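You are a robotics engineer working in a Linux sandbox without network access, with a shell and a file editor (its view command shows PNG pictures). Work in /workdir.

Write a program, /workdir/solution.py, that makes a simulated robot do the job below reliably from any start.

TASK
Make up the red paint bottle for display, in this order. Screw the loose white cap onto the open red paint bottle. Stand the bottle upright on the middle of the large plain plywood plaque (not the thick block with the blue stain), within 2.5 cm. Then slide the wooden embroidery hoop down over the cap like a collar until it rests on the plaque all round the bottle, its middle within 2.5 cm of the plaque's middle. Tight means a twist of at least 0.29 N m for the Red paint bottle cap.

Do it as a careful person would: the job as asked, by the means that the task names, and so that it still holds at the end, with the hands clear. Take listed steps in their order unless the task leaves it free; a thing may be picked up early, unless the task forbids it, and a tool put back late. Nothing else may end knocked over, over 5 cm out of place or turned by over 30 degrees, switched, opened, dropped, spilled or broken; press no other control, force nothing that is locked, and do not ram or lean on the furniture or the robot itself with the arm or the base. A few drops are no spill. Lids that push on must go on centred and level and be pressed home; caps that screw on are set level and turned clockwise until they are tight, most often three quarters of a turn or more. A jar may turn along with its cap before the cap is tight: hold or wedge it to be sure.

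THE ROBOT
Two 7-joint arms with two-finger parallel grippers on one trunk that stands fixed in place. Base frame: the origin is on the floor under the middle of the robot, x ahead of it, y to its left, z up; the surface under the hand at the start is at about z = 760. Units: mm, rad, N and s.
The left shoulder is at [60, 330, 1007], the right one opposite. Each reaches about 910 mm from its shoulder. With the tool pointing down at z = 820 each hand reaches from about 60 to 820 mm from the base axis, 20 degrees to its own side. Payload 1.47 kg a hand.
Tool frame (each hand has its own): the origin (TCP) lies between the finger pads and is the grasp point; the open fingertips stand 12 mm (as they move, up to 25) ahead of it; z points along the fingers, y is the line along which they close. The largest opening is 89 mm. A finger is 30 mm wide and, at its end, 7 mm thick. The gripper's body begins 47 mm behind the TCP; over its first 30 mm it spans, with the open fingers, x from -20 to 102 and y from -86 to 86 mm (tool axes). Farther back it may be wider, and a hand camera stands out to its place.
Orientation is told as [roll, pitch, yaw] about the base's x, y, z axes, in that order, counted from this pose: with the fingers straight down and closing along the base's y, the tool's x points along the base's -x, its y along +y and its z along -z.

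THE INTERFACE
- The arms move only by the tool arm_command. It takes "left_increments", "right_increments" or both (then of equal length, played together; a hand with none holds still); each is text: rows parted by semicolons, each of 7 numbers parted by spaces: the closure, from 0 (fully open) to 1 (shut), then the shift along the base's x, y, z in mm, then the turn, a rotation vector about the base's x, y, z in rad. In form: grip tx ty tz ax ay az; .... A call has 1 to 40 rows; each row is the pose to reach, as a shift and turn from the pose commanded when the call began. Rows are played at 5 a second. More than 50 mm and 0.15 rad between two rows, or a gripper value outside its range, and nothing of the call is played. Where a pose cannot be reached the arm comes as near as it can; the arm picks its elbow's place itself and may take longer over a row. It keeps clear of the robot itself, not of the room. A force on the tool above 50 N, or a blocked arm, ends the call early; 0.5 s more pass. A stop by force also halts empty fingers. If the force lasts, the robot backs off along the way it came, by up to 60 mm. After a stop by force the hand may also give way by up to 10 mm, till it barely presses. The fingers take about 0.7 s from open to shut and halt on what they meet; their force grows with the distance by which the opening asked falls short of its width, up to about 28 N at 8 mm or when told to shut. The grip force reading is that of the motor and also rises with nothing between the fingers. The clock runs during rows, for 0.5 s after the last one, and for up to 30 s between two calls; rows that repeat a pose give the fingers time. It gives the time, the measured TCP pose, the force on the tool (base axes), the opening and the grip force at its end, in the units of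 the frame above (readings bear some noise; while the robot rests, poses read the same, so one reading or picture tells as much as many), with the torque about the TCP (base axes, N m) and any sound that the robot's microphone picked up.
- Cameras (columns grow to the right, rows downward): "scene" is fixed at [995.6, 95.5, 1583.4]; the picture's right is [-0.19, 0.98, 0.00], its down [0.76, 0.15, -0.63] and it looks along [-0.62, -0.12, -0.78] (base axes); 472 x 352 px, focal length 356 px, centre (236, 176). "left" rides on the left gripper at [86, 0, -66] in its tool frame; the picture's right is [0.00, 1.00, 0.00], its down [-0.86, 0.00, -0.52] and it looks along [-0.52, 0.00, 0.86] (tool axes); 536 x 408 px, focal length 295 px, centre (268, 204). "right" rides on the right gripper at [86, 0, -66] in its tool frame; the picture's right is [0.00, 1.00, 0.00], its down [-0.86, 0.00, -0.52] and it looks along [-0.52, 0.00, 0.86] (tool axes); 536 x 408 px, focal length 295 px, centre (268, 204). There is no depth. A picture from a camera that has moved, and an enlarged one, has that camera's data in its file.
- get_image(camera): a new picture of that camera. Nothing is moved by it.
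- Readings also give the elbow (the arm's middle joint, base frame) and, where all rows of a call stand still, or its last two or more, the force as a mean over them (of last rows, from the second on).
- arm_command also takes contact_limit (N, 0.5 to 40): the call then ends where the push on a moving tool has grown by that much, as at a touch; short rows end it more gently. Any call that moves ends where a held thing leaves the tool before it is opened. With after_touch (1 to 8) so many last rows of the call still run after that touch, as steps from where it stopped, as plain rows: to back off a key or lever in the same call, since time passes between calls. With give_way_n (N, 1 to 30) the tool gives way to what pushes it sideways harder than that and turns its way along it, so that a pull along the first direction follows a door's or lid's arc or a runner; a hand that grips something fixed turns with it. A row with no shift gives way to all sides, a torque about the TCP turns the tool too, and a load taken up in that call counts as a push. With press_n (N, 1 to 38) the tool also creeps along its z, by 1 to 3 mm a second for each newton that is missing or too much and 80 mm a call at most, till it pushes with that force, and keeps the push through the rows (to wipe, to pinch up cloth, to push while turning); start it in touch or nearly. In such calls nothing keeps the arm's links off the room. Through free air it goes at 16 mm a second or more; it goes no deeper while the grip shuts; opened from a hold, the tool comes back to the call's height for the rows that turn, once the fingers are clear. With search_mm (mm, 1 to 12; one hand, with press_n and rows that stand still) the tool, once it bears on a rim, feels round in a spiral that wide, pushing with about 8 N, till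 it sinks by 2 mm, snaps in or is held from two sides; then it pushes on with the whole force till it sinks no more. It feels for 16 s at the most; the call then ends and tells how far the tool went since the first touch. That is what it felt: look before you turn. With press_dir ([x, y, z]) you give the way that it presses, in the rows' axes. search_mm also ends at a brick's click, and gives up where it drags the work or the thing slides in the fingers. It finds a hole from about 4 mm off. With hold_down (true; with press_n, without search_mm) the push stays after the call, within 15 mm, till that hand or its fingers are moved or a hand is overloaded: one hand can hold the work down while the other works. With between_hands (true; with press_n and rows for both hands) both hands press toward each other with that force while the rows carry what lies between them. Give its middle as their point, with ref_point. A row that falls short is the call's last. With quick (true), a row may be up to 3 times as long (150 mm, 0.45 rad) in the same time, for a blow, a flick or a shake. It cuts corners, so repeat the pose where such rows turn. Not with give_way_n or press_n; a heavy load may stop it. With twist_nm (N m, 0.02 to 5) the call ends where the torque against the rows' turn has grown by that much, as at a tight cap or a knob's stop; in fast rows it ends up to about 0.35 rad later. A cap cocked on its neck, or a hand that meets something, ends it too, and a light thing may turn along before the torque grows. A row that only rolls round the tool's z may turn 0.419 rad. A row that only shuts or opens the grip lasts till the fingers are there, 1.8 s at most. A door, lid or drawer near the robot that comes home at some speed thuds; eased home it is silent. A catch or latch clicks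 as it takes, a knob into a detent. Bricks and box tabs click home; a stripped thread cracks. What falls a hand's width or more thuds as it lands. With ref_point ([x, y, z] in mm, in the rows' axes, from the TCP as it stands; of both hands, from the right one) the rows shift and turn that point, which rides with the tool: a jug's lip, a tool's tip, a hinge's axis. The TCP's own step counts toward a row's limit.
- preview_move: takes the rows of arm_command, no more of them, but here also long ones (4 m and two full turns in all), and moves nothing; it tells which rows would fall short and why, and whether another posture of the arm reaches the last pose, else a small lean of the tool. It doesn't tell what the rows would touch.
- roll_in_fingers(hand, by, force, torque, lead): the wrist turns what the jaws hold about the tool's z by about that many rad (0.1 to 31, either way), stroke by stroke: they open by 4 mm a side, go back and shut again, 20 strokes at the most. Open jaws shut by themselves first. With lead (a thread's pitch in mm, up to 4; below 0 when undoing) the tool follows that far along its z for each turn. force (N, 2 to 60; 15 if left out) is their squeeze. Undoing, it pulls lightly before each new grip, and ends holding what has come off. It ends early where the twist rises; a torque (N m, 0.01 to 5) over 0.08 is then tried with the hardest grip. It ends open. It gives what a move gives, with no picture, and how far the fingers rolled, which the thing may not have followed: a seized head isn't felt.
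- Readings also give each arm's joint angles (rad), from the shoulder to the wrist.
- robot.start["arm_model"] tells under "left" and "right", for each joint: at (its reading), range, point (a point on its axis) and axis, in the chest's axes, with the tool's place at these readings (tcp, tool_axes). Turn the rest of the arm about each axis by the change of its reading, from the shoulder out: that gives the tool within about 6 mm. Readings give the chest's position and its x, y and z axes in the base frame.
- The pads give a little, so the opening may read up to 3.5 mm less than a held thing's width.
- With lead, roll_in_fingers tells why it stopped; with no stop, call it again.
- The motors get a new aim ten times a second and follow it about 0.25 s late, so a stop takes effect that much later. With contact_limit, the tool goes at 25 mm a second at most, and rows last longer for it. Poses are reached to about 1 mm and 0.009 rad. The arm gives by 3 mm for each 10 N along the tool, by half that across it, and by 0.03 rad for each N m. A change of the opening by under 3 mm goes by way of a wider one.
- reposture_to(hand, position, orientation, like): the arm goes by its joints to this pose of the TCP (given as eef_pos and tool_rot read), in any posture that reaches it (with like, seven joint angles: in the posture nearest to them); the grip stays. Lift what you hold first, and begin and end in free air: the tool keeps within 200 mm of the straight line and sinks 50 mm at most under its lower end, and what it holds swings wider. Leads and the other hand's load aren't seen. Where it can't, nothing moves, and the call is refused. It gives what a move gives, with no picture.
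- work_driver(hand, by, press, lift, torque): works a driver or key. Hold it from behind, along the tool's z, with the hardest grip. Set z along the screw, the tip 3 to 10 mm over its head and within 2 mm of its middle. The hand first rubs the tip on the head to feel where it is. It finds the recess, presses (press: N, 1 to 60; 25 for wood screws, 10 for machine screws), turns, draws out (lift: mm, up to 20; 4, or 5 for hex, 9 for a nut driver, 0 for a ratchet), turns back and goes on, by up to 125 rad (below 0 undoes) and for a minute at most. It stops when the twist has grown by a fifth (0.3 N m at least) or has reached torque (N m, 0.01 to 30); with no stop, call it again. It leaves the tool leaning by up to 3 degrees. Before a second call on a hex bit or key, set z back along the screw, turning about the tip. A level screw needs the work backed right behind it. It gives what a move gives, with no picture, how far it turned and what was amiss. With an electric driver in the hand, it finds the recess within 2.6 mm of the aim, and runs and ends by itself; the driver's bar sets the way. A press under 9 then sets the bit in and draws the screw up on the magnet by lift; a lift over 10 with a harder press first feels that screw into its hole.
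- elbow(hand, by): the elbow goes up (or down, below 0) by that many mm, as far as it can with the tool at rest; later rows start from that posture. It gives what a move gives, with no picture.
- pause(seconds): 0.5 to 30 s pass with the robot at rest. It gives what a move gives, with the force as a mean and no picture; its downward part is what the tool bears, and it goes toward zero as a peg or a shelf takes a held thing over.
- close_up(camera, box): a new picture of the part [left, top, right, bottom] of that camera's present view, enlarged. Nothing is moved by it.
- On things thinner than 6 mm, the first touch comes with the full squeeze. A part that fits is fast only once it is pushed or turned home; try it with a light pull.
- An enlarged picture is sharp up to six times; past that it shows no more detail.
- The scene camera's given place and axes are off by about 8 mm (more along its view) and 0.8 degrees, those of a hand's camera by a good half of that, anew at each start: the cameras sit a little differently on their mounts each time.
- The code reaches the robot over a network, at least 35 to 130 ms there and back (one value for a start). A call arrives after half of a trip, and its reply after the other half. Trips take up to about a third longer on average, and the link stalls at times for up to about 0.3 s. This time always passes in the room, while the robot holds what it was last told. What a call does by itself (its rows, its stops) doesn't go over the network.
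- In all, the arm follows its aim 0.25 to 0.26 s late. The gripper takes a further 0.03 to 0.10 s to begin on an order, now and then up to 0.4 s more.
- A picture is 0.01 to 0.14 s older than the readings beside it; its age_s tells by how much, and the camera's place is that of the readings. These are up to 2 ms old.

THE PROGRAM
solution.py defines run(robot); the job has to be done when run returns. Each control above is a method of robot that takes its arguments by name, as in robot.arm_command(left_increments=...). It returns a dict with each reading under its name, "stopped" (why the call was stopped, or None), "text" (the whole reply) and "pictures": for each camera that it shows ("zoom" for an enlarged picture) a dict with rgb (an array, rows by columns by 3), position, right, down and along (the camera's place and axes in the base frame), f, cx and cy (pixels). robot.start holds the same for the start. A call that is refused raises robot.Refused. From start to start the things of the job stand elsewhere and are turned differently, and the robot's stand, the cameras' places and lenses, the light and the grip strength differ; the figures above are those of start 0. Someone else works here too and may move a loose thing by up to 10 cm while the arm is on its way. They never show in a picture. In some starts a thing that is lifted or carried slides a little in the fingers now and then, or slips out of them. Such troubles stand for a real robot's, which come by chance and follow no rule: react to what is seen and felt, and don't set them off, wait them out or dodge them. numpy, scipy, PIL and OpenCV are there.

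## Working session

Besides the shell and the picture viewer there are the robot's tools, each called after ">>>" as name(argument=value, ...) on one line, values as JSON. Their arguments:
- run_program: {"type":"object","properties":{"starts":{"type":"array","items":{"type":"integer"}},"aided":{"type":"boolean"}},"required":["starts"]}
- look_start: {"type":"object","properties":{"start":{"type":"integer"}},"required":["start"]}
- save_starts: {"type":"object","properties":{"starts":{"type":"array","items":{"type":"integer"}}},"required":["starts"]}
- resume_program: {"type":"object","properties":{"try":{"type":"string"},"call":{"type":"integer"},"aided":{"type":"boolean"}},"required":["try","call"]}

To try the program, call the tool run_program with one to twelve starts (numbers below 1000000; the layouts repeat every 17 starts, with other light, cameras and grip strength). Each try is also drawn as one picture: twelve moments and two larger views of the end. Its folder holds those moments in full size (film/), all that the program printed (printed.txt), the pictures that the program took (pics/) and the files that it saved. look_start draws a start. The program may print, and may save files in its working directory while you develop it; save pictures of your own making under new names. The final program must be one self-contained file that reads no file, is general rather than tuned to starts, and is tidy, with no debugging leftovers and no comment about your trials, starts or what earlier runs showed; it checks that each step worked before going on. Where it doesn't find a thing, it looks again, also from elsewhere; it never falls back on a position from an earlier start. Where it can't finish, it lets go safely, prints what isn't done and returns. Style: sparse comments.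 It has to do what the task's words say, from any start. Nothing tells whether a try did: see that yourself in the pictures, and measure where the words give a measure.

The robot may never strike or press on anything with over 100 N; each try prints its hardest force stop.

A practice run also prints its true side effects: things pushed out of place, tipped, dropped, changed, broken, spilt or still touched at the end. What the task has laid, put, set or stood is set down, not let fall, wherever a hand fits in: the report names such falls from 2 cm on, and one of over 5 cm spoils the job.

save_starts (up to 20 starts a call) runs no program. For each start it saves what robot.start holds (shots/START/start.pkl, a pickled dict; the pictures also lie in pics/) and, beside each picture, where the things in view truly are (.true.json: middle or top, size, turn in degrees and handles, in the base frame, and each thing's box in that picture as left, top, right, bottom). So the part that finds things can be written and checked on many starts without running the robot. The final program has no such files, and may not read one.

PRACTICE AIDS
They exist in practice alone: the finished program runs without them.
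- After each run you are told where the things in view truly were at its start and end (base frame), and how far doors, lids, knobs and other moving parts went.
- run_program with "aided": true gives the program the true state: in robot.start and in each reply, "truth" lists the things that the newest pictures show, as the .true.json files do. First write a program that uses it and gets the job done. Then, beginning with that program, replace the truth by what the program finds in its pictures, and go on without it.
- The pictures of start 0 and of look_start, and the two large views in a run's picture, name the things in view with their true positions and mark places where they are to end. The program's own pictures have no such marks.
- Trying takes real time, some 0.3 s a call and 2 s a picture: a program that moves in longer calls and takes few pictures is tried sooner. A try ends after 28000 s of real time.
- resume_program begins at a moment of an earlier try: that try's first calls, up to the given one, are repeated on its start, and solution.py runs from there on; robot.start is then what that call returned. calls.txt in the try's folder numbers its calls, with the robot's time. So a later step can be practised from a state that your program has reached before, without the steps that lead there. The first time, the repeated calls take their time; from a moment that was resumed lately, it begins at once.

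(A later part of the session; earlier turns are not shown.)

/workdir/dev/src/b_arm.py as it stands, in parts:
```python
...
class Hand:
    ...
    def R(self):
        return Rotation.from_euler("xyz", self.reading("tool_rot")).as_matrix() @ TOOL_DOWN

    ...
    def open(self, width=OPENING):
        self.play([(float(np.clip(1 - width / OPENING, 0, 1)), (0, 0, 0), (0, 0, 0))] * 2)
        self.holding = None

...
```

```bash
cd /workdir && cat dev/src/c_truth.py dev/src/d_job.py dev/src/e_devrun.py; cat dev/mont.py dev/recs.py dev/plan_test.py
```

```text
import pickle, traceback
NAMES={'bottle':'red paint bottle','cap':'Red paint bottle cap','hoop':'embroidery hoop','plaque':'plywood plaque'}
class Thing:
    def __init__(self, kind, p, yaw=0.0):
        self.kind, self.p, self.yaw, self.capped = kind, np.array(p, float), yaw, False

    def balls(self):
        if self.kind == "bottle":
            shape = [(0, 0, z, BOTTLE_R + 1) for z in (15, 35, 55)] + [(0, 0, 78, 17)]
        elif self.kind == "cap":
            shape = [(7 * np.cos(a), 7 * np.sin(a), 6, 9) for a in np.arange(6)]
        elif self.kind == "hoop":
            shape = [(*(HOOP_R * heading(a) + TUBE_R * UP), TUBE_R + 1) for a in np.arange(0, 6.28, 0.13)]
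        else:
            shape = [(*(x * heading(self.yaw) + y * heading(self.yaw + np.pi / 2)), 10)
                     for x in range(-52, 53, 13) for y in range(-32, 33, 16)]
        return np.array(shape, float) + [*self.p, 0]

class Eyes:
    def __init__(s,link,hands): s.link=link; s.n=0
    def truth(s,kind,r):
        for t in r.get('truth',[]):
            if t['name']==NAMES[kind]:
                z=t['centre'][2]-{'bottle':43,'cap':7,'hoop':5,'plaque':4}[kind]
                th=Thing(kind,[*t['centre'][:2],z],rad(t['yaw']+(90 if kind=='hoop' else 0))); th.t=t
                return th
    def survey(s): return {k:s.truth(k,s.link.now) for k in NAMES}
    def locate(s,kind,hand,old,tag='look'):
        r=s.link.call('get_image',camera=hand.name); pic=r['pictures'][hand.name]
        th=s.truth(kind,r); z=None
        if th is not None:
            th.capped=old.capped
            print(tag,kind,hand.name,th.t['centre'],th.t['yaw'],th.t['tilt'],'tcp',hand.p,'w',hand.width,'t',s.link.now['time_s'])
            if kind in('cap','bottle'):
                P=th.p+UP*(7 if kind=='cap' else 80); d=P-pic['position']; t=d@pic['along']
                u=pic['cx']+pic['f']*(d@pic['right'])/t; v=pic['cy']+pic['f']*(d@pic['down'])/t; h=max(36,30*pic['f']/t)
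                box=[int(max(0,u-h*1.3)),int(max(0,v-h)),int(min(536,u+h*1.3)),int(min(408,v+h))]
                if box[2]>box[0]+10 and box[3]>box[1]+10: z=s.link.call('close_up',camera=hand.name,box=box)['pictures']['zoom']
        s.n+=1
        pickle.dump(dict(tag=tag,kind=kind,hand=hand.name,pic=pic,zoom=z,truth=r.get('truth'),p=hand.p,R=hand.R,width=hand.width,capped=old.capped),open('rec%02d.pkl'%s.n,'wb'))
        return th
    def held(s,kind,hand,old): return s.locate(kind,hand,old,'held')

LEAN = rad(45)
SIDE_LEAN, SIDE_HEIGHT = rad(78), 46.0
STROKE = 0.6


class Job:
    def __init__(self, robot):
        self.link = Link(robot)
        self.left, self.right = Hand(self.link, "left"), Hand(self.link, "right")
        self.eyes = Eyes(self.link, (self.left, self.right))
        self.things = {}

    def other(self, hand):
        return self.right if hand is self.left else self.left

    def obstacles(self, *but):
        balls = [thing.balls() for kind, thing in self.things.items() if kind not in but]
        return np.vstack(balls)

    def look(self, kind, hand):
        """Look again at a thing; gives how far it is from where it was thought to be."""
        thing = self.eyes.locate(kind, hand, self.things[kind])
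        if thing is None:
            raise Retry(f"the {kind} is not where it was")
        moved = apart(thing.p, self.things[kind].p)
        self.things[kind] = thing
        return moved

    def confirm(self, kind, hand, within=20.0):
        if self.look(kind, hand) > within:
            raise Retry(f"the {kind} has been moved")
        return self.things[kind]

    def carry(self, hand, p, R=None, speed=110.0):
        width = hand.width
        stopped = hand.move(p, R, speed=speed, spin=0.45, ease=True)
        if hand.width < width - 4 or hand.width < 3:
            raise Retry(f"the {hand.holding} slipped out of the fingers")
        if stopped or norm(p - hand.p) > 6:
            raise Retry(f"the {hand.holding} could not be carried on ({stopped or 'out of reach'})")

    # Capping

    def side_pose(self, p, azimuth):
        return at_height(p - 10 * heading(azimuth), p[2] + SIDE_HEIGHT), aim(azimuth, SIDE_LEAN)

    def plan_capping(self, p):
        """The azimuth and posture in which the left hand best holds a bottle standing at p."""
        best = (np.inf, None, None)
        for azimuth in rad(np.arange(-135, -14, 15)):
            grip, R = self.side_pose(p, azimuth)
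            back = heading(azimuth)
            way = [grip, grip - 35 * back + 12 * UP, grip - 70 * back + 25 * UP]
            room = min(gap(hand_balls(x, R, OPENING), self.obstacles("bottle")) for x in way)
            if room < 2:
                continue
            q, strain = self.left.arm.follow(self.left.arm.posture(grip, R),
                                             [(way[2], R), (way[2] + 120 * UP, R)])
            over = at_height(p, TABLE + 100)
            strain += self.right.arm.follow(self.right.arm.posture(over, aim(azimuth + STROKE)),
                                            [(over, aim(azimuth - STROKE)), (over + 40 * UP, aim(azimuth))])[1]
            cost = strain + max(0, 15 - room) / 5 + 0.5 * abs(azimuth + rad(80))
            if cost < best[0]:
                best = (cost, azimuth, q)
        return best

    def hold_bottle(self):
        hand = self.left
        _, azimuth, q = self.plan_capping(self.things["bottle"].p)
        if azimuth is None:
            raise GiveUp("no way to hold the bottle")
        back = heading(azimuth)
        grip, R = self.side_pose(self.things["bottle"].p, azimuth)
        hand.open()
        hand.travel(grip - 70 * back + 145 * UP, R, q)
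        grip, R = self.side_pose(self.confirm("bottle", hand, 30).p, azimuth)
        hand.go(grip - 70 * back + 25 * UP, R)
        grip, R = self.side_pose(self.confirm("bottle", hand, 10).p, azimuth)
        hand.go(grip - 35 * back + 12 * UP, R, speed=80)
        if hand.move(grip, R, speed=25, contact_limit=4):
            hand.shift(-50 * back + 20 * UP, speed=60)
            raise Retry("the left hand met something on its way to the bottle")
        grip, R = self.side_pose(self.confirm("bottle", hand, 8).p, azimuth)
        hand.settle(grip, R, 1.0)
        hand.open(2 * BOTTLE_R + 10)
        if abs(hand.shut() - 2 * BOTTLE_R + 1) > 4:
            raise Retry("the left hand did not get hold of the bottle")
        hand.holding = "bottle"
        self.azimuth = azimuth

    def leave_bottle(self):
        hand = self.left
        hand.open()
        hand.shift(-70 * heading(self.azimuth) + 25 * UP, speed=100)
        hand.rise(TABLE + 190)

    def pick_cap(self):
        hand, cap = self.right, self.things["cap"]
        around = np.vstack([self.things["bottle"].balls(), self.left.balls])
        grip, best = at_height(cap.p, cap.p[2] + 27), (np.inf, None, None)
        for azimuth in self.azimuth + rad(np.arange(-45, 226, 15)):
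            R = aim(azimuth)
            room = min(gap(hand_balls(grip + z * UP, R, 52), around) for z in (0, 35, 70, 110))
            if room < 10:
                continue
            q, strain = hand.arm.follow(hand.arm.posture(grip, R), [(grip + 130 * UP, R)])
            cost = strain + max(0, 35 - room) / 5 + 0.5 * abs(azimuth - self.azimuth - STROKE)
            if cost < best[0]:
                best = (cost, azimuth, q)
        _, azimuth, q = best
        if azimuth is None:
            raise GiveUp("no way to pick the cap")
        R = aim(azimuth)
        hand.open(52)
        hand.travel(grip + 130 * UP, R, q)
        cap = self.confirm("cap", hand)
        hand.go(cap.p + 55 * UP, R)
        cap = self.confirm("cap", hand, 8)
        if hand.move(cap.p + 27 * UP, R, speed=25, contact_limit=4):
            raise Retry("the right hand met something on its way to the cap")
        hand.settle(cap.p + 27 * UP, R)
        if abs(hand.shut() - 2 * CAP_R) > 3.5:
            raise Retry("the right hand did not get hold of the cap")
        hand.holding = "cap"
        self.eyes.held("cap", hand, self.things["cap"])
        return azimuth

    def set_cap(self, picked_at):
        hand, neck = self.right, self.things["bottle"].p + BOTTLE_H * UP
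        R = aim(self.azimuth)
        self.carry(hand, hand.p + 14 * UP)
        near = min(apart(hand.p, neck), 130)
        beside = at_height(neck + near * heading(bearing(hand.p - neck)), hand.p[2])
        low = hand_balls(beside, hand.R, 30)
        if gap(low, np.vstack([self.things["bottle"].balls(), self.left.balls])) > 15:
            self.carry(hand, beside)
        self.carry(hand, at_height(hand.p, neck[2] + 62))
        while abs(picked_at - self.azimuth) > 1e-3:
            picked_at += np.clip(self.azimuth - picked_at, -2, 2)
            self.carry(hand, hand.p, aim(picked_at))
        self.carry(hand, neck + 62 * UP, R)
        self.confirm("bottle", hand, 10)
        neck = self.things["bottle"].p + BOTTLE_H * UP
        cap = self.eyes.held("cap", hand, self.things["cap"])
        offset = hand.R.T @ (cap.p - hand.p)
        R = aim(self.azimuth)
        rim = neck - R @ offset
        self.carry(hand, rim + 5 * UP, R, speed=60)
        hand.settle(rim + 5 * UP, R, 0.5)
        self.eyes.held("cap", hand, cap)
        hand.touch(-16 * UP, 4)
        if hand.p[2] > rim[2] - 3:
            hand.play([(1.0, (0, 0, 0), (0, 0, 0))] * 2, press_n=5, search_mm=4)
        if not rim[2] - 9 < hand.p[2] < rim[2] - 3.5:
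            raise Retry("the cap did not go over the neck")
        return hand.p + hand.R @ offset

    def regrip(self, axis, azimuth):
        """Let go of the cap and take it again, square over this point of its axis."""
        hand = self.right
        d, w = axis - hand.p, turn_between(hand.R, aim(azimuth))
        loose, n = 1 - (2 * CAP_R + 9) / OPENING, int(norm(w) / 0.14) + 1
        rows = [(loose, (0, 0, 0), (0, 0, 0))] * 2
        rows += [(loose, d * k / n, w * k / n) for k in range(1, n + 1)] + [(loose, d, w)]
        hand.play(rows + [(1.0, d, w)] * 3)
        if abs(hand.width - 2 * CAP_R) > 3.5:
            raise Retry("the cap is not on the neck")

    def twist(self):
        return float(self.right.reading("ft_torque")[2] - self.left.reading("ft_torque")[2]) / 2

    def screw_cap(self, seat):
        hand, turned = self.right, 0.0
        axis = at_height(self.things["bottle"].p, seat[2] + 27)

        def angle():
            return wrap(bearing(hand.R[:, 0]) - self.azimuth)

        def stroke(by, **options):
            before = angle()
            stopped = hand.shift(-UP * PITCH * by / (2 * np.pi), -UP * by, **options)
            return stopped, before - angle()

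        stopped, by = stroke(STROKE, press_n=4, twist_nm=0.2, ref_point=(seat - hand.p).tolist())
        turned += by
        while not stopped:
            if turned > 6 * np.pi:
                raise Retry("the cap turns without getting tight")
            self.regrip(axis - UP * PITCH * turned / (2 * np.pi), self.azimuth + STROKE)
            stopped, by = stroke(2 * STROKE, spin=0.5, twist_nm=0.2)
            turned += by
        self.regrip(axis - UP * PITCH * turned / (2 * np.pi), self.azimuth + STROKE)
        twists = [0.0]
        while twists[-1] < TWIST_AIM and angle() > -STROKE:
            turned += stroke(np.clip((TWIST_AIM - twists[-1]) / 3, 0.04, 0.08), hold=3)[1]
            twists.append(self.twist())
        print("turned", turned, "twists", np.round(twists, 2))
        if max(twists) < TIGHT + 0.05:
            raise Retry("the cap is not tight")

    def cap_bottle(self):
        self.right.park()
        self.hold_bottle()
        self.screw_cap(self.set_cap(self.pick_cap()))
        self.right.open(50)
        self.right.shift(50 * UP, speed=80)
        self.eyes.held("cap", self.left, self.things["cap"])
        self.right.rise(TABLE + 250)
        self.things["bottle"].capped = True
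        del self.things["cap"]
        self.leave_bottle()

    # Carrying

    def plan_carry(self, source, goal, grips, lift, around):
        """The hand, grip and two azimuths with which a thing is best taken from source to goal.

        grips(azimuth) lists the TCP's offsets from the thing, each with a cost.
        """
        plans = []
        for hand in (self.left, self.right):
            arm = hand.arm
            for swing in rad([0, -15, 15, -30, 30]):
                end = bearing(goal - arm.shoulder) + swing
                for k, (offset, _) in enumerate(grips(end)):
                    p, R = goal + offset, aim(end, LEAN)
                    q, strain = arm.follow(arm.posture(p, R), [(p + lift * UP, R)])
                    if np.isfinite(strain):
                        plans.append((strain + 0.3 * abs(swing), hand, end, k, q))
        best = (np.inf,)
        for cost, hand, end, k, q in sorted(plans, key=lambda plan: plan[0])[:8]:
            for swing in rad([0, -20, 20, -40, 40, -60, 60, -80, 80]):
                begin = bearing(source - hand.arm.shoulder) + swing
                offset, extra = grips(begin)[k]
                p, R = source + offset, aim(begin, LEAN)
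                room = min(gap(hand_balls(p + z * UP - z / 2 * heading(begin), R, 60), around)
                           for z in (0, 40, 80))
                extra += max(0, 25 - room) / 5 + 0.2 * abs(wrap(begin - end))
                if room < 4 or cost + extra > best[0]:
                    continue
                high = p + 150 * UP - 30 * heading(begin)
                q1, strain = hand.arm.follow(q, [(p + 20 * UP, R), (p, R), (high, R)])
                if cost + extra + strain < best[0]:
                    best = (cost + extra + strain, hand, k, begin, end, q1)
        return best[1:] if len(best) > 1 else None

    def stand_bottle(self):
        def grips(azimuth):
            return [(aim(azimuth, LEAN) @ [0, 0, -6] + 42 * UP, 0.0)]

        top = self.things["plaque"].p + PLAQUE_H * UP
        plan = self.plan_carry(self.things["bottle"].p, top, grips, 60, self.obstacles("bottle"))
        if plan is None:
            raise GiveUp("no hand can take the bottle to the plaque")
        hand, _, begin, end, q = plan
        print("bottle plan", hand.name, np.degrees([begin, end]), q)
        self.other(hand).park()
        offset, R = grips(begin)[0][0], aim(begin, LEAN)
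        hand.open()
        hand.travel(self.things["bottle"].p + offset + 150 * UP - 30 * heading(begin), R, q)
        hand.go(self.confirm("bottle", hand, 30).p + offset - 55 * R[:, 2], R)
        hand.go(self.confirm("bottle", hand, 10).p + offset, R, speed=60)
        hand.open(2 * BOTTLE_R + 12)
        if abs(hand.shut() - 2 * BOTTLE_R + 1) > 4:
            raise Retry("the hand did not get hold of the bottle")
        hand.holding = "bottle"
        self.eyes.held("bottle", hand, self.things["bottle"])
        self.carry(hand, hand.p + 17 * UP)
        offset, R = grips(end)[0][0], aim(end, LEAN)
        way = at_height(top + offset, hand.p[2]) - hand.p
        self.carry(hand, hand.p + way * max(0, 1 - 105 / norm(way)), R)
        self.look("plaque", hand)
        top = self.things["plaque"].p + PLAQUE_H * UP
        self.carry(hand, at_height(hand.p, top[2] + offset[2] + 16))
        self.carry(hand, top + offset + 16 * UP, R)
        self.look("plaque", hand)
        top = self.things["plaque"].p + PLAQUE_H * UP
        bottle = self.eyes.held("bottle", hand, self.things["bottle"])
        self.carry(hand, hand.p + top + 6 * UP - bottle.p)
        if not hand.touch(-16 * UP, 3):
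            raise Retry("the bottle did not meet the plaque")
        hand.open(2 * BOTTLE_R + 10)
        hand.open()
        self.things["bottle"].p = top
        hand.shift(-55 * R[:, 2], speed=80)
        hand.go(hand.p + 80 * UP)
        self.look("bottle", hand)
        self.look("plaque", hand)

    def collar(self):
        hoop = self.things["hoop"]

        def grips(azimuth):
            corner = aim(azimuth, LEAN) @ [-15, 0, tip_reach(10)]
            sides = [azimuth + s * np.pi / 2 for s in (1, -1)]
            return [(HOOP_R * heading(a) - corner, 100.0 * (abs(wrap(a - hoop.yaw)) < rad(35))) for a in sides]

        top = self.things["plaque"].p + PLAQUE_H * UP
        plan = self.plan_carry(hoop.p, top, grips, 115, self.obstacles("hoop"))
        if plan is None:
            raise GiveUp("no hand can take the hoop to the plaque")
        hand, side, begin, end, q = plan
        print("hoop plan", hand.name, side, np.degrees([begin, end]), q)
        self.other(hand).park()
        offset, R = grips(begin)[side][0], aim(begin, LEAN)
        hand.open(32)
        hand.travel(hoop.p + offset + 150 * UP - 30 * heading(begin), R, q)
        hand.go(self.confirm("hoop", hand, 30).p + offset + 30 * UP, R)
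        hoop = self.confirm("hoop", hand, 10)
        hand.go(hoop.p + offset + 14 * UP, R)
        if not hand.touch(-20 * UP, 3) or abs(hand.p[2] - hoop.p[2] - offset[2]) > 3.5:
            raise Retry("the fingers did not get down beside the hoop")
        hand.shift(0.7 * UP)
        if not 5 < hand.shut() < 2 * TUBE_R + 3:
            raise Retry("the hand did not get hold of the hoop")
        hand.holding = "hoop"
        self.eyes.held("hoop", hand, hoop)
        self.carry(hand, hand.p + 17 * UP)
        self.eyes.held("hoop", hand, hoop)
        offset, R = grips(end)[side][0], aim(end, LEAN)
        way = at_height(top + offset, hand.p[2]) - hand.p
        self.carry(hand, hand.p + way * max(0, 1 - 165 / norm(way)), R)
        self.look("plaque", hand)
        self.look("bottle", hand)
        top = self.things["plaque"].p + PLAQUE_H * UP
        over = top + offset + (CAPPED_H + 18) * UP
        self.carry(hand, at_height(hand.p, over[2]))
        self.eyes.held("hoop", hand, hoop)
        self.carry(hand, over, R)
        self.look("plaque", hand)
        top = self.things["plaque"].p + PLAQUE_H * UP
        hoop = self.eyes.held("hoop", hand, hoop)
        self.carry(hand, hand.p + top + 14 * UP - hoop.p, speed=50)
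        hoop = self.eyes.held("hoop", hand, hoop)
        self.look("plaque", hand)
        self.carry(hand, hand.p + top + 7 * UP - hoop.p)
        if not hand.touch(-16 * UP, 2):
            raise Retry("the hoop did not meet the plaque")
        hand.open(26)
        self.things["hoop"].p = top
        hand.shift(25 * UP - 10 * heading(end), speed=40)
        hand.shift(110 * UP - 60 * heading(end), speed=120)
        for kind in ("hoop", "bottle", "plaque"):
            self.look(kind, hand)
        hand.park()

    def do(self):
        self.things = self.eyes.survey()
        self.cap_bottle()
        self.stand_bottle()
        self.collar()


def run(robot):
    np.set_printoptions(precision=2,suppress=True,linewidth=200)
    job=Job(robot)
    call=job.link.call
    def logged(control,**k):
        r=call(control,**k)
        if r.get('stopped'): print('   STOP',control,r.get('time_s'),r['stopped'][:150])
        return r
    job.link.call=logged
    try: job.do(); print('DONE')
    except (Retry,GiveUp) as e:
        print('FAILED',repr(e))
        r=job.link.call('pause',seconds=2); print(r['text'],[(t['name'],t['centre'],t['tilt']) for t in r.get('truth',[])[:4]])
import sys
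from PIL import Image
out=sys.argv[1]; n=int(sys.argv[2]); w=int(sys.argv[3]); fs=sys.argv[4:]
ims=[Image.open(f).convert('RGB') for f in fs]
h=int(w*408/536)
W=Image.new('RGB',(w*n,h*((len(ims)+n-1)//n)))
for i,im in enumerate(ims):
    s=min(w/im.width,h/im.height); W.paste(im.resize((int(im.width*s),int(im.height*s)),Image.LANCZOS),(w*(i%n),h*(i//n)))
W.save(out)
import pickle,glob,sys
from PIL import Image,ImageDraw
d=sys.argv[1]; fs=sorted(glob.glob(d+'/rec*.pkl'))
ims=[]
for f in fs:
    r=pickle.load(open(f,'rb')); im=Image.fromarray(r['pic']['rgb']); ImageDraw.Draw(im).text((4,4),f[-6:-4]+' '+r['tag']+' '+r['kind'],fill=(255,255,0),font_size=24); ims.append(im)
w,h=320,244;n=5
W=Image.new('RGB',(w*n,h*((len(ims)+n-1)//n)))
for i,im in enumerate(ims): W.paste(im.resize((w,h),Image.LANCZOS),(w*(i%n),h*(i//n)))
W.save('dev/m.png')
import sys,pickle,json,time; sys.path.insert(0,'/workdir')
from solution import *
np.set_printoptions(precision=2,suppress=True,linewidth=200)
class Rb: pass
for i in range(17):
    rb=Rb(); rb.start=pickle.load(open(f'/workdir/shots/{i}/start.pkl','rb'))
    rb.start['truth']=json.load(open(f'/workdir/shots/{i}/pics/000_scene.true.json'))['things']
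    j=Job(rb); j.things=j.eyes.survey(); t=time.time()
    c,az,q=j.plan_capping(j.things['bottle'].p)
    print(i,'cap %.1f'%c,az and round(np.degrees(az)),q,'%.1fs'%(time.time()-t))
    del j.things['cap']
    top=j.things['plaque'].p+9*UP; t=time.time()
    pl=j.plan_carry(j.things['bottle'].p,top,lambda a:[(aim(a, LEAN) @ [0, 0, -6] + 42 * UP, 0.0)],60,j.obstacles('bottle'))
    print('   bottle',pl and (pl[0].name,np.degrees(pl[2:4]),pl[4]),'%.1fs'%(time.time()-t)); t=time.time()
    hoop=j.things['hoop']; j.things['bottle'].p=top
    def grips(azimuth):
            corner = aim(azimuth, LEAN) @ [-15, 0, tip_reach(10)]
            sides = [azimuth + s * np.pi / 2 for s in (1, -1)]
            return [(HOOP_R * heading(a) - corner, 100.0 * (abs(wrap(a - hoop.yaw)) < rad(35))) for a in sides]
    pl=j.plan_carry(hoop.p,top,grips,115,j.obstacles('hoop'))
    print('   hoop',pl and (pl[0].name,pl[1],np.degrees(pl[2:4]),pl[4]),'%.1fs'%(time.time()-t))
```

```bash
cd /workdir && python3 dev/recs.py runs/007_start4 && ls runs/007_start4 shots/0 shots/0/pics && cat shots/0/pics/000_scene.true.json | head -c 3000
```

```text
runs/007_start4:
calls.txt
film
film.png
pics
printed.txt
rec01.pkl
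rec02.pkl
rec03.pkl
rec04.pkl
rec05.pkl
rec06.pkl
rec07.pkl
rec08.pkl
rec09.pkl
rec10.pkl
rec11.pkl
rec12.pkl
rec13.pkl
rec14.pkl
rec15.pkl
rec16.pkl
rec17.pkl
rec18.pkl
rec19.pkl
rec20.pkl
rec21.pkl
rec22.pkl
rec23.pkl
rec24.pkl
rec25.pkl
rec26.pkl
rec27.pkl
rec28.pkl
rec29.pkl
rec30.pkl
rec31.pkl
rec32.pkl
solution.py

shots/0:
pics
start.pkl

shots/0/pics:
000_left.json
000_left.png
000_left.true.json
000_right.json
000_right.png
000_right.true.json
000_scene.json
000_scene.png
000_scene.true.json
{"time_s": 0.0, "things": [{"name": "red paint bottle", "centre": [388.0, -155.0, 803.0], "size": [38.0, 38.0, 86.0], "yaw": -30.0, "tilt": 0, "foot_top_z": [760.0, 846.0], "box": [179, 156, 194, 183]}, {"name": "plywood plaque", "centre": [731.0, -62.0, 764.0], "size": [120.0, 80.0, 9.0], "yaw": 101.0, "tilt": 0, "foot_top_z": [760.0, 769.0], "box": [156, 280, 212, 317]}, {"name": "embroidery hoop", "centre": [457.0, 159.0, 765.0], "size": [133.0, 139.0, 14.0], "yaw": 80.0, "tilt": 0, "foot_top_z": [758.0, 772.0], "box": [268, 195, 316, 238]}, {"name": "Red paint bottle cap", "centre": [520.0, -150.0, 767.0], "size": [29.0, 28.0, 14.0], "yaw": -90.0, "tilt": 0, "foot_top_z": [760.0, 774.0], "box": [170, 209, 181, 221]}, {"name": "cream mount board", "centre": [650.0, -250.0, 761.0], "size": [110.0, 75.0, 2.0], "yaw": -81.0, "tilt": 0, "foot_top_z": [760.0, 762.0], "box": [97, 238, 146, 267]}, {"name": "rubber stamp", "centre": [640.0, -385.0, 774.0], "size": [62.0, 32.0, 28.0], "yaw": -104.0, "tilt": 0, "foot_top_z": [760.0, 788.0], "box": [57, 224, 87, 248]}]}
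```

View /workdir/dev/m.png

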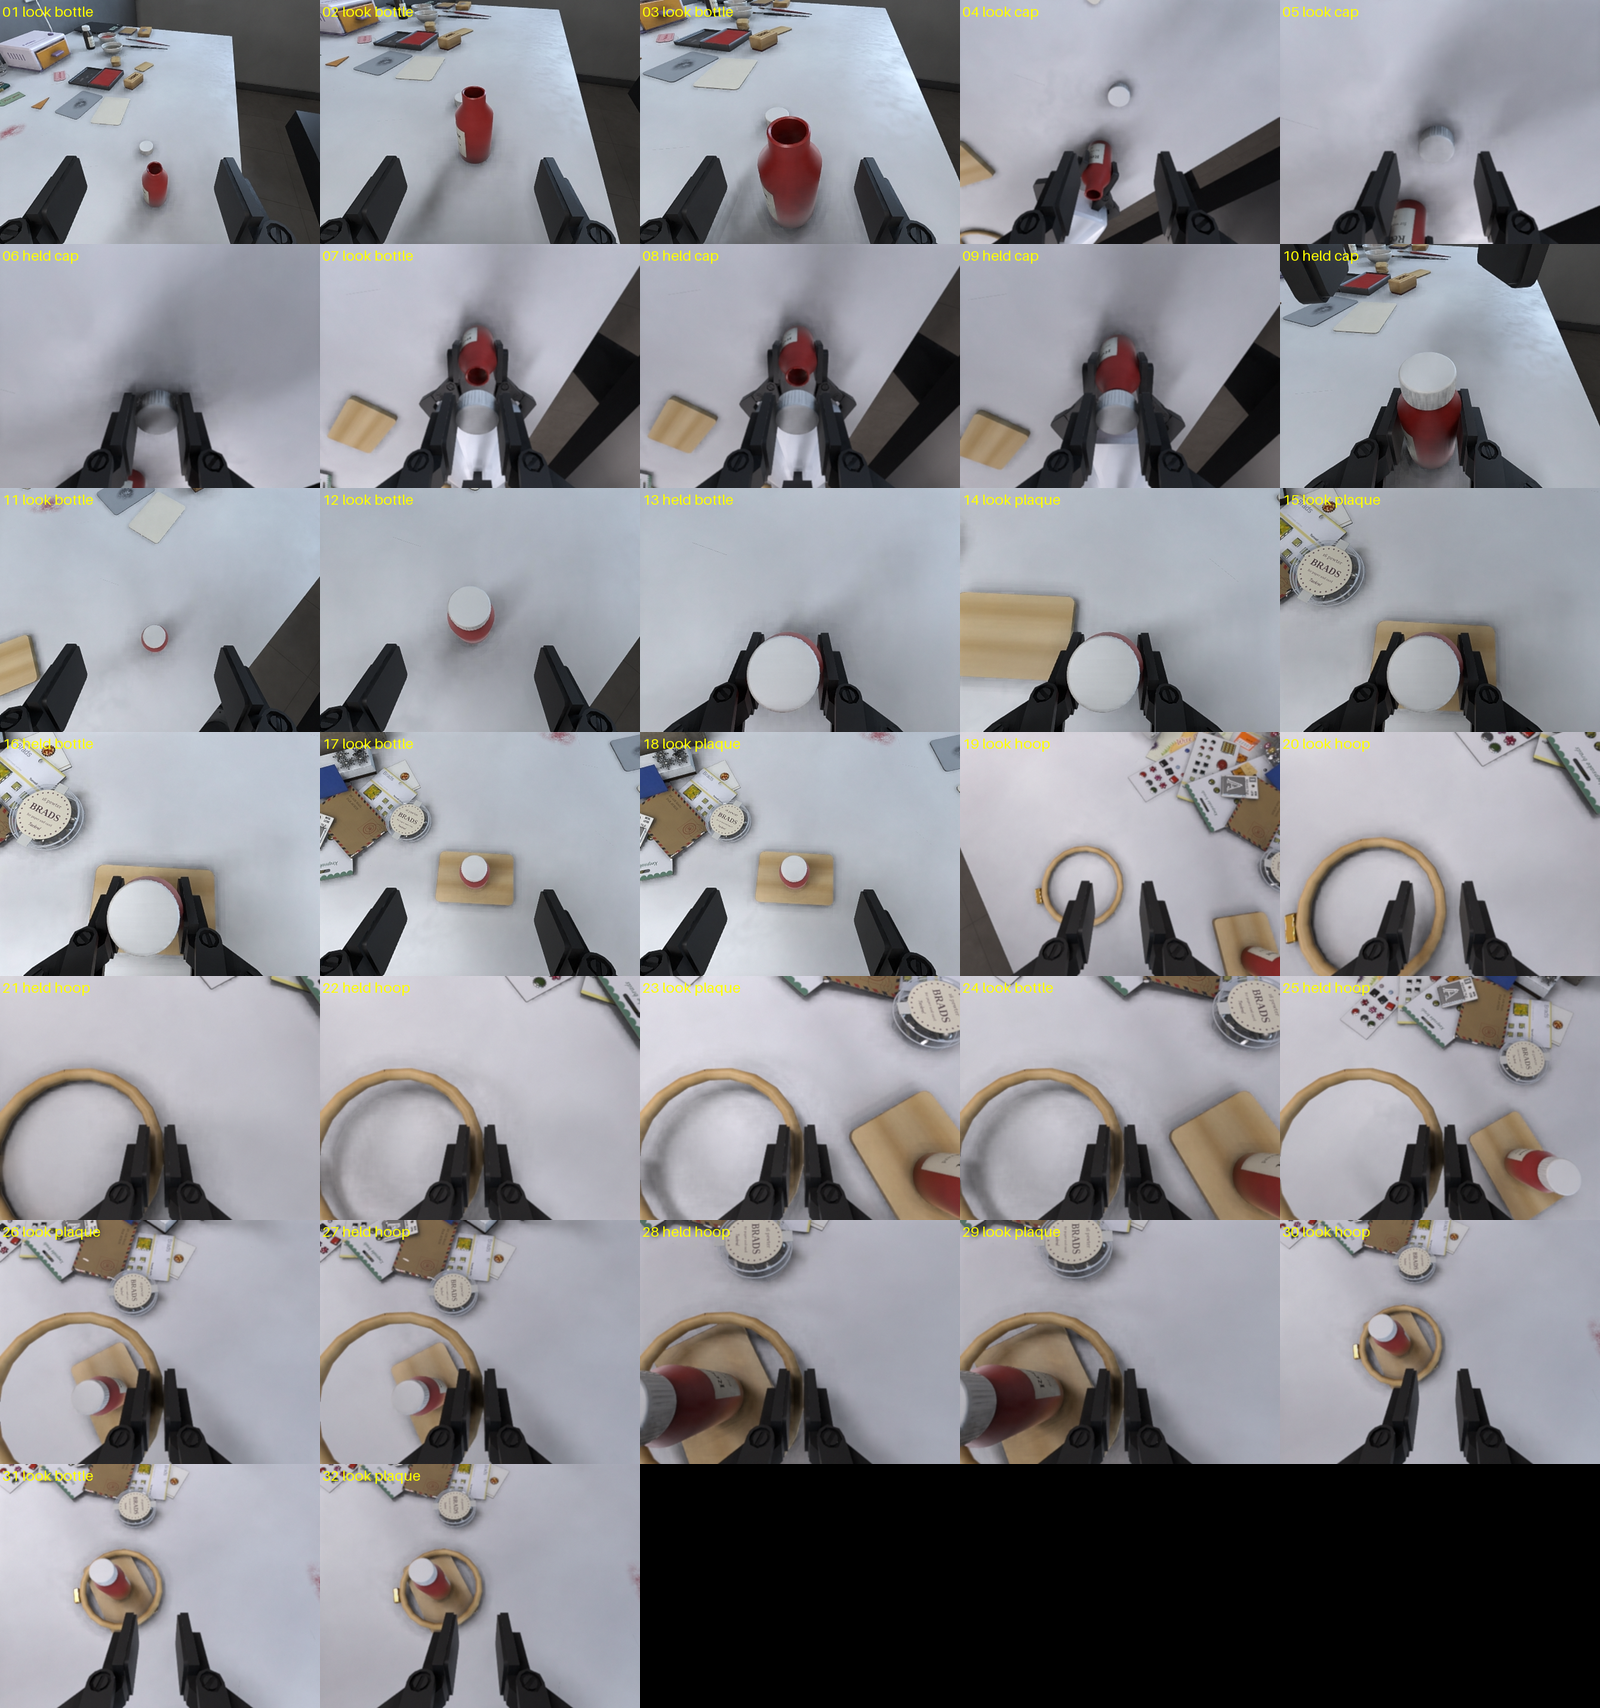

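View /workdir/dev/scenes0.png

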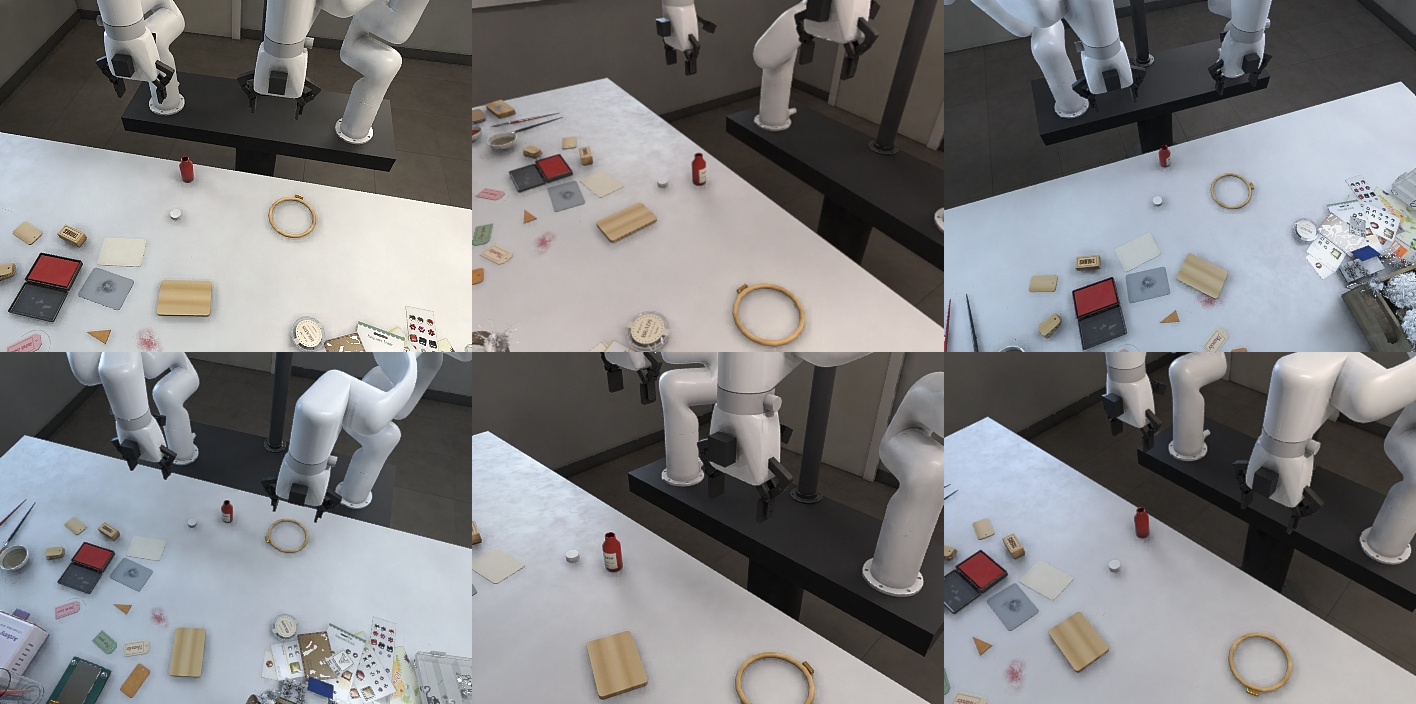

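View /workdir/dev/hands.png

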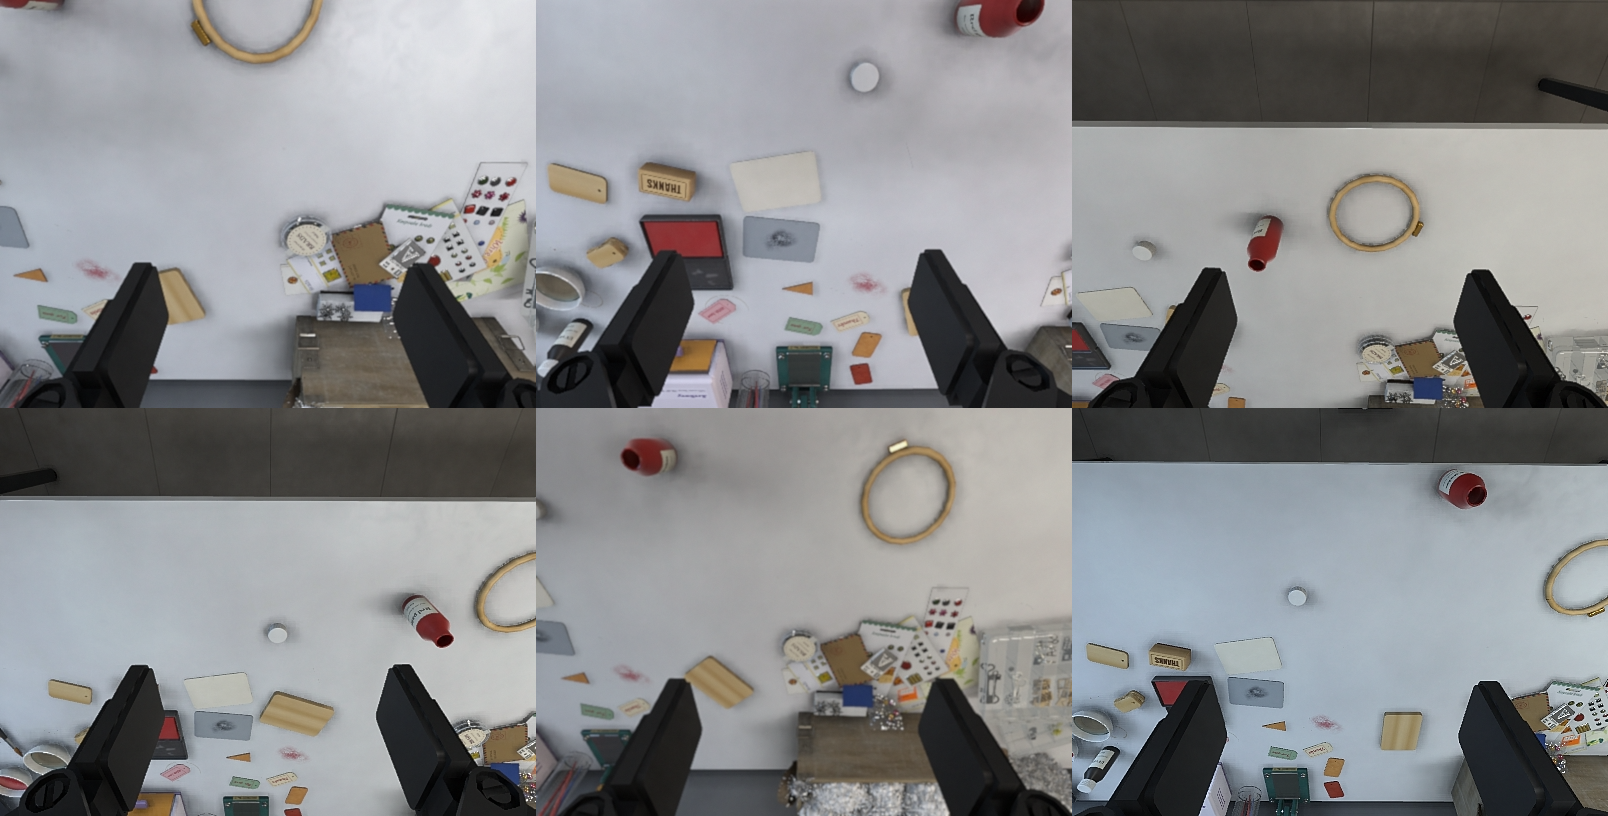

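```bash
cd /workdir && cat > dev/t.py <<'E'
import pickle,numpy as np,cv2
from PIL import Image
r=pickle.load(open('runs/007_start4/rec11.pkl','rb'))
print(r['truth'][:2], r['pic'].keys(), r['pic']['f'], r['pic']['cx'],r['pic']['cy'], r['width'])
print(r['R'].T@(np.array(r['pic']['position'])-r['p']), r['R'].T@np.array(r['pic']['along']))
ims=[]
for f in ['runs/007_start4/rec12.pkl','runs/007_start8/rec12.pkl']:
    r=pickle.load(open(f,'rb')); pic=r['pic']
    im=(255*(pic['rgb']/255.)**0.5).astype(np.uint8)
    S=3
    im=cv2.resize(im,None,fx=S,fy=S,interpolation=cv2.INTER_CUBIC)
    def pr(P):
        d=r['p']+r['R']@np.array(P,float)-pic['position']; t=d@pic['along']
        return int(S*(pic['cx']+pic['f']*(d@pic['right'])/t)),int(S*(pic['cy']+pic['f']*(d@pic['down'])/t))
    for s in(-1,1):
        for x in(-15,15):
            for y in(44.45,51.45):
                cv2.line(im,pr((x,s*y,12)),pr((x,s*y,-18)),(255,255,0),1)
        cv2.polylines(im,[np.array([pr((x,s*y,12)) for x,y in[(-15,44.45),(15,44.45),(15,51.45),(-15,51.45)]])],True,(255,0,0),1)
    ims.append(im[220*S:])
Image.fromarray(np.vstack(ims)).save('dev/m.png')
E
python3 dev/t.py
python3 - <<'E'
import pickle,numpy as np
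for i in range(17):
    s=pickle.load(open(f'/workdir/shots/{i}/start.pkl','rb'))
    from scipy.spatial.transform import Rotation
    o=[]
    for h in('left','right'):
        pic=s['pictures'][h]; R=Rotation.from_euler('xyz',s[h+'_tool_rot']).as_matrix()@np.diag([-1,1,-1.])
        o.append((np.round(R.T@(np.array(pic['position'])-s[h+'_eef_pos']),1).tolist(),np.round(R.T@pic['along'],3).tolist(),round(pic['f']),pic['cx'],pic['cy'],s[h+'_width']))
    print(i,o)
E
```

```text
[{'name': 'red paint bottle', 'centre': [474.0, -111.0, 803.0], 'size': [38.0, 38.0, 86.0], 'yaw': 92.0, 'tilt': 0, 'foot_top_z': [760.0, 846.0]}, {'name': 'plywood plaque', 'centre': [629.0, 101.0, 764.0], 'size': [120.0, 80.0, 9.0], 'yaw': -114.0, 'tilt': 0, 'foot_top_z': [760.0, 769.0]}] dict_keys(['position', 'right', 'down', 'along', 'f', 'cx', 'cy', 'age_s', 'rgb']) 294.8 268.0 204.0 88.8
[ 86.05709883   1.92806102 -65.61164775] [-5.14971745e-01  1.09335144e-04  8.57210394e-01]
0 [([86.3, -0.5, -65.6], [-0.518, -0.001, 0.856], 295, 268.0, 204.0, 88.9), ([86.5, 0.8, -65.8], [-0.518, -0.001, 0.855], 295, 268.0, 204.0, 88.9)]
1 [([86.3, -0.2, -65.3], [-0.517, -0.002, 0.856], 295, 268.0, 204.0, 89.0), ([87.0, 0.4, -65.9], [-0.517, -0.002, 0.856], 295, 268.0, 204.0, 88.8)]
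2 [([85.9, -0.1, -64.8], [-0.518, -0.002, 0.855], 295, 268.0, 204.0, 88.8), ([88.1, 0.6, -65.4], [-0.519, -0.002, 0.855], 295, 268.0, 204.0, 88.9)]
3 [([86.0, -0.3, -64.9], [-0.516, -0.0, 0.857], 295, 268.0, 204.0, 88.7), ([87.2, 1.3, -66.2], [-0.515, -0.0, 0.857], 295, 268.0, 204.0, 88.6)]
4 [([86.3, -0.4, -65.2], [-0.519, -0.001, 0.855], 295, 268.0, 204.0, 88.8), ([86.4, 0.8, -65.8], [-0.52, -0.001, 0.854], 295, 268.0, 204.0, 89.1)]
5 [([86.2, 0.6, -65.3], [-0.517, -0.0, 0.856], 295, 268.0, 204.0, 88.7), ([87.0, -1.5, -65.7], [-0.517, -0.0, 0.856], 295, 268.0, 204.0, 88.8)]
6 [([86.6, 0.4, -65.6], [-0.517, -0.001, 0.856], 295, 268.0, 204.0, 88.9), ([86.9, -0.9, -65.8], [-0.517, -0.001, 0.856], 295, 268.0, 204.0, 88.6)]
7 [([86.0, -0.2, -65.3], [-0.516, -0.002, 0.857], 295, 268.0, 204.0, 88.6), ([87.3, 0.7, -66.0], [-0.515, -0.001, 0.857], 295, 268.0, 204.0, 89.0)]
8 [([86.8, -0.3, -65.2], [-0.516, -0.0, 0.856], 295, 268.0, 204.0, 88.7), ([85.5, 1.1, -65.7], [-0.517, -0.0, 0.856], 295, 268.0, 204.0, 88.9)]
9 [([86.2, -0.3, -65.3], [-0.518, -0.002, 0.855], 295, 268.0, 204.0, 88.6), ([87.0, 0.7, -66.0], [-0.518, -0.003, 0.856], 295, 268.0, 204.0, 89.2)]
10 [([86.0, 0.2, -65.3], [-0.518, -0.001, 0.856], 295, 268.0, 204.0, 88.8), ([87.8, -0.4, -65.7], [-0.518, -0.002, 0.855], 295, 268.0, 204.0, 88.9)]
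11 [([86.0, -0.2, -65.2], [-0.517, 0.001, 0.856], 295, 268.0, 204.0, 88.8), ([87.6, 0.4, -66.1], [-0.517, 0.001, 0.856], 295, 268.0, 204.0, 88.9)]
12 [([86.4, 0.6, -65.3], [-0.516, -0.001, 0.856], 295, 268.0, 204.0, 88.9), ([87.0, -1.2, -66.0], [-0.516, -0.002, 0.857], 295, 268.0, 204.0, 88.9)]
13 [([86.0, -0.2, -65.4], [-0.516, -0.0, 0.856], 295, 268.0, 204.0, 88.5), ([87.5, 1.0, -65.7], [-0.516, -0.0, 0.856], 295, 268.0, 204.0, 88.9)]
14 [([86.2, 0.5, -65.2], [-0.516, -0.0, 0.857], 295, 268.0, 204.0, 88.8), ([87.7, -0.8, -65.8], [-0.516, 0.001, 0.856], 295, 268.0, 204.0, 88.7)]
15 [([86.8, -0.4, -65.3], [-0.518, -0.001, 0.855], 295, 268.0, 204.0, 89.0), ([85.4, 0.5, -65.5], [-0.519, -0.002, 0.855], 295, 268.0, 204.0, 88.9)]
16 [([87.0, -0.2, -65.0], [-0.517, 0.001, 0.856], 295, 268.0, 204.0, 88.8), ([85.3, -0.7, -65.8], [-0.517, 0.002, 0.856], 295, 268.0, 204.0, 88.8)]
```

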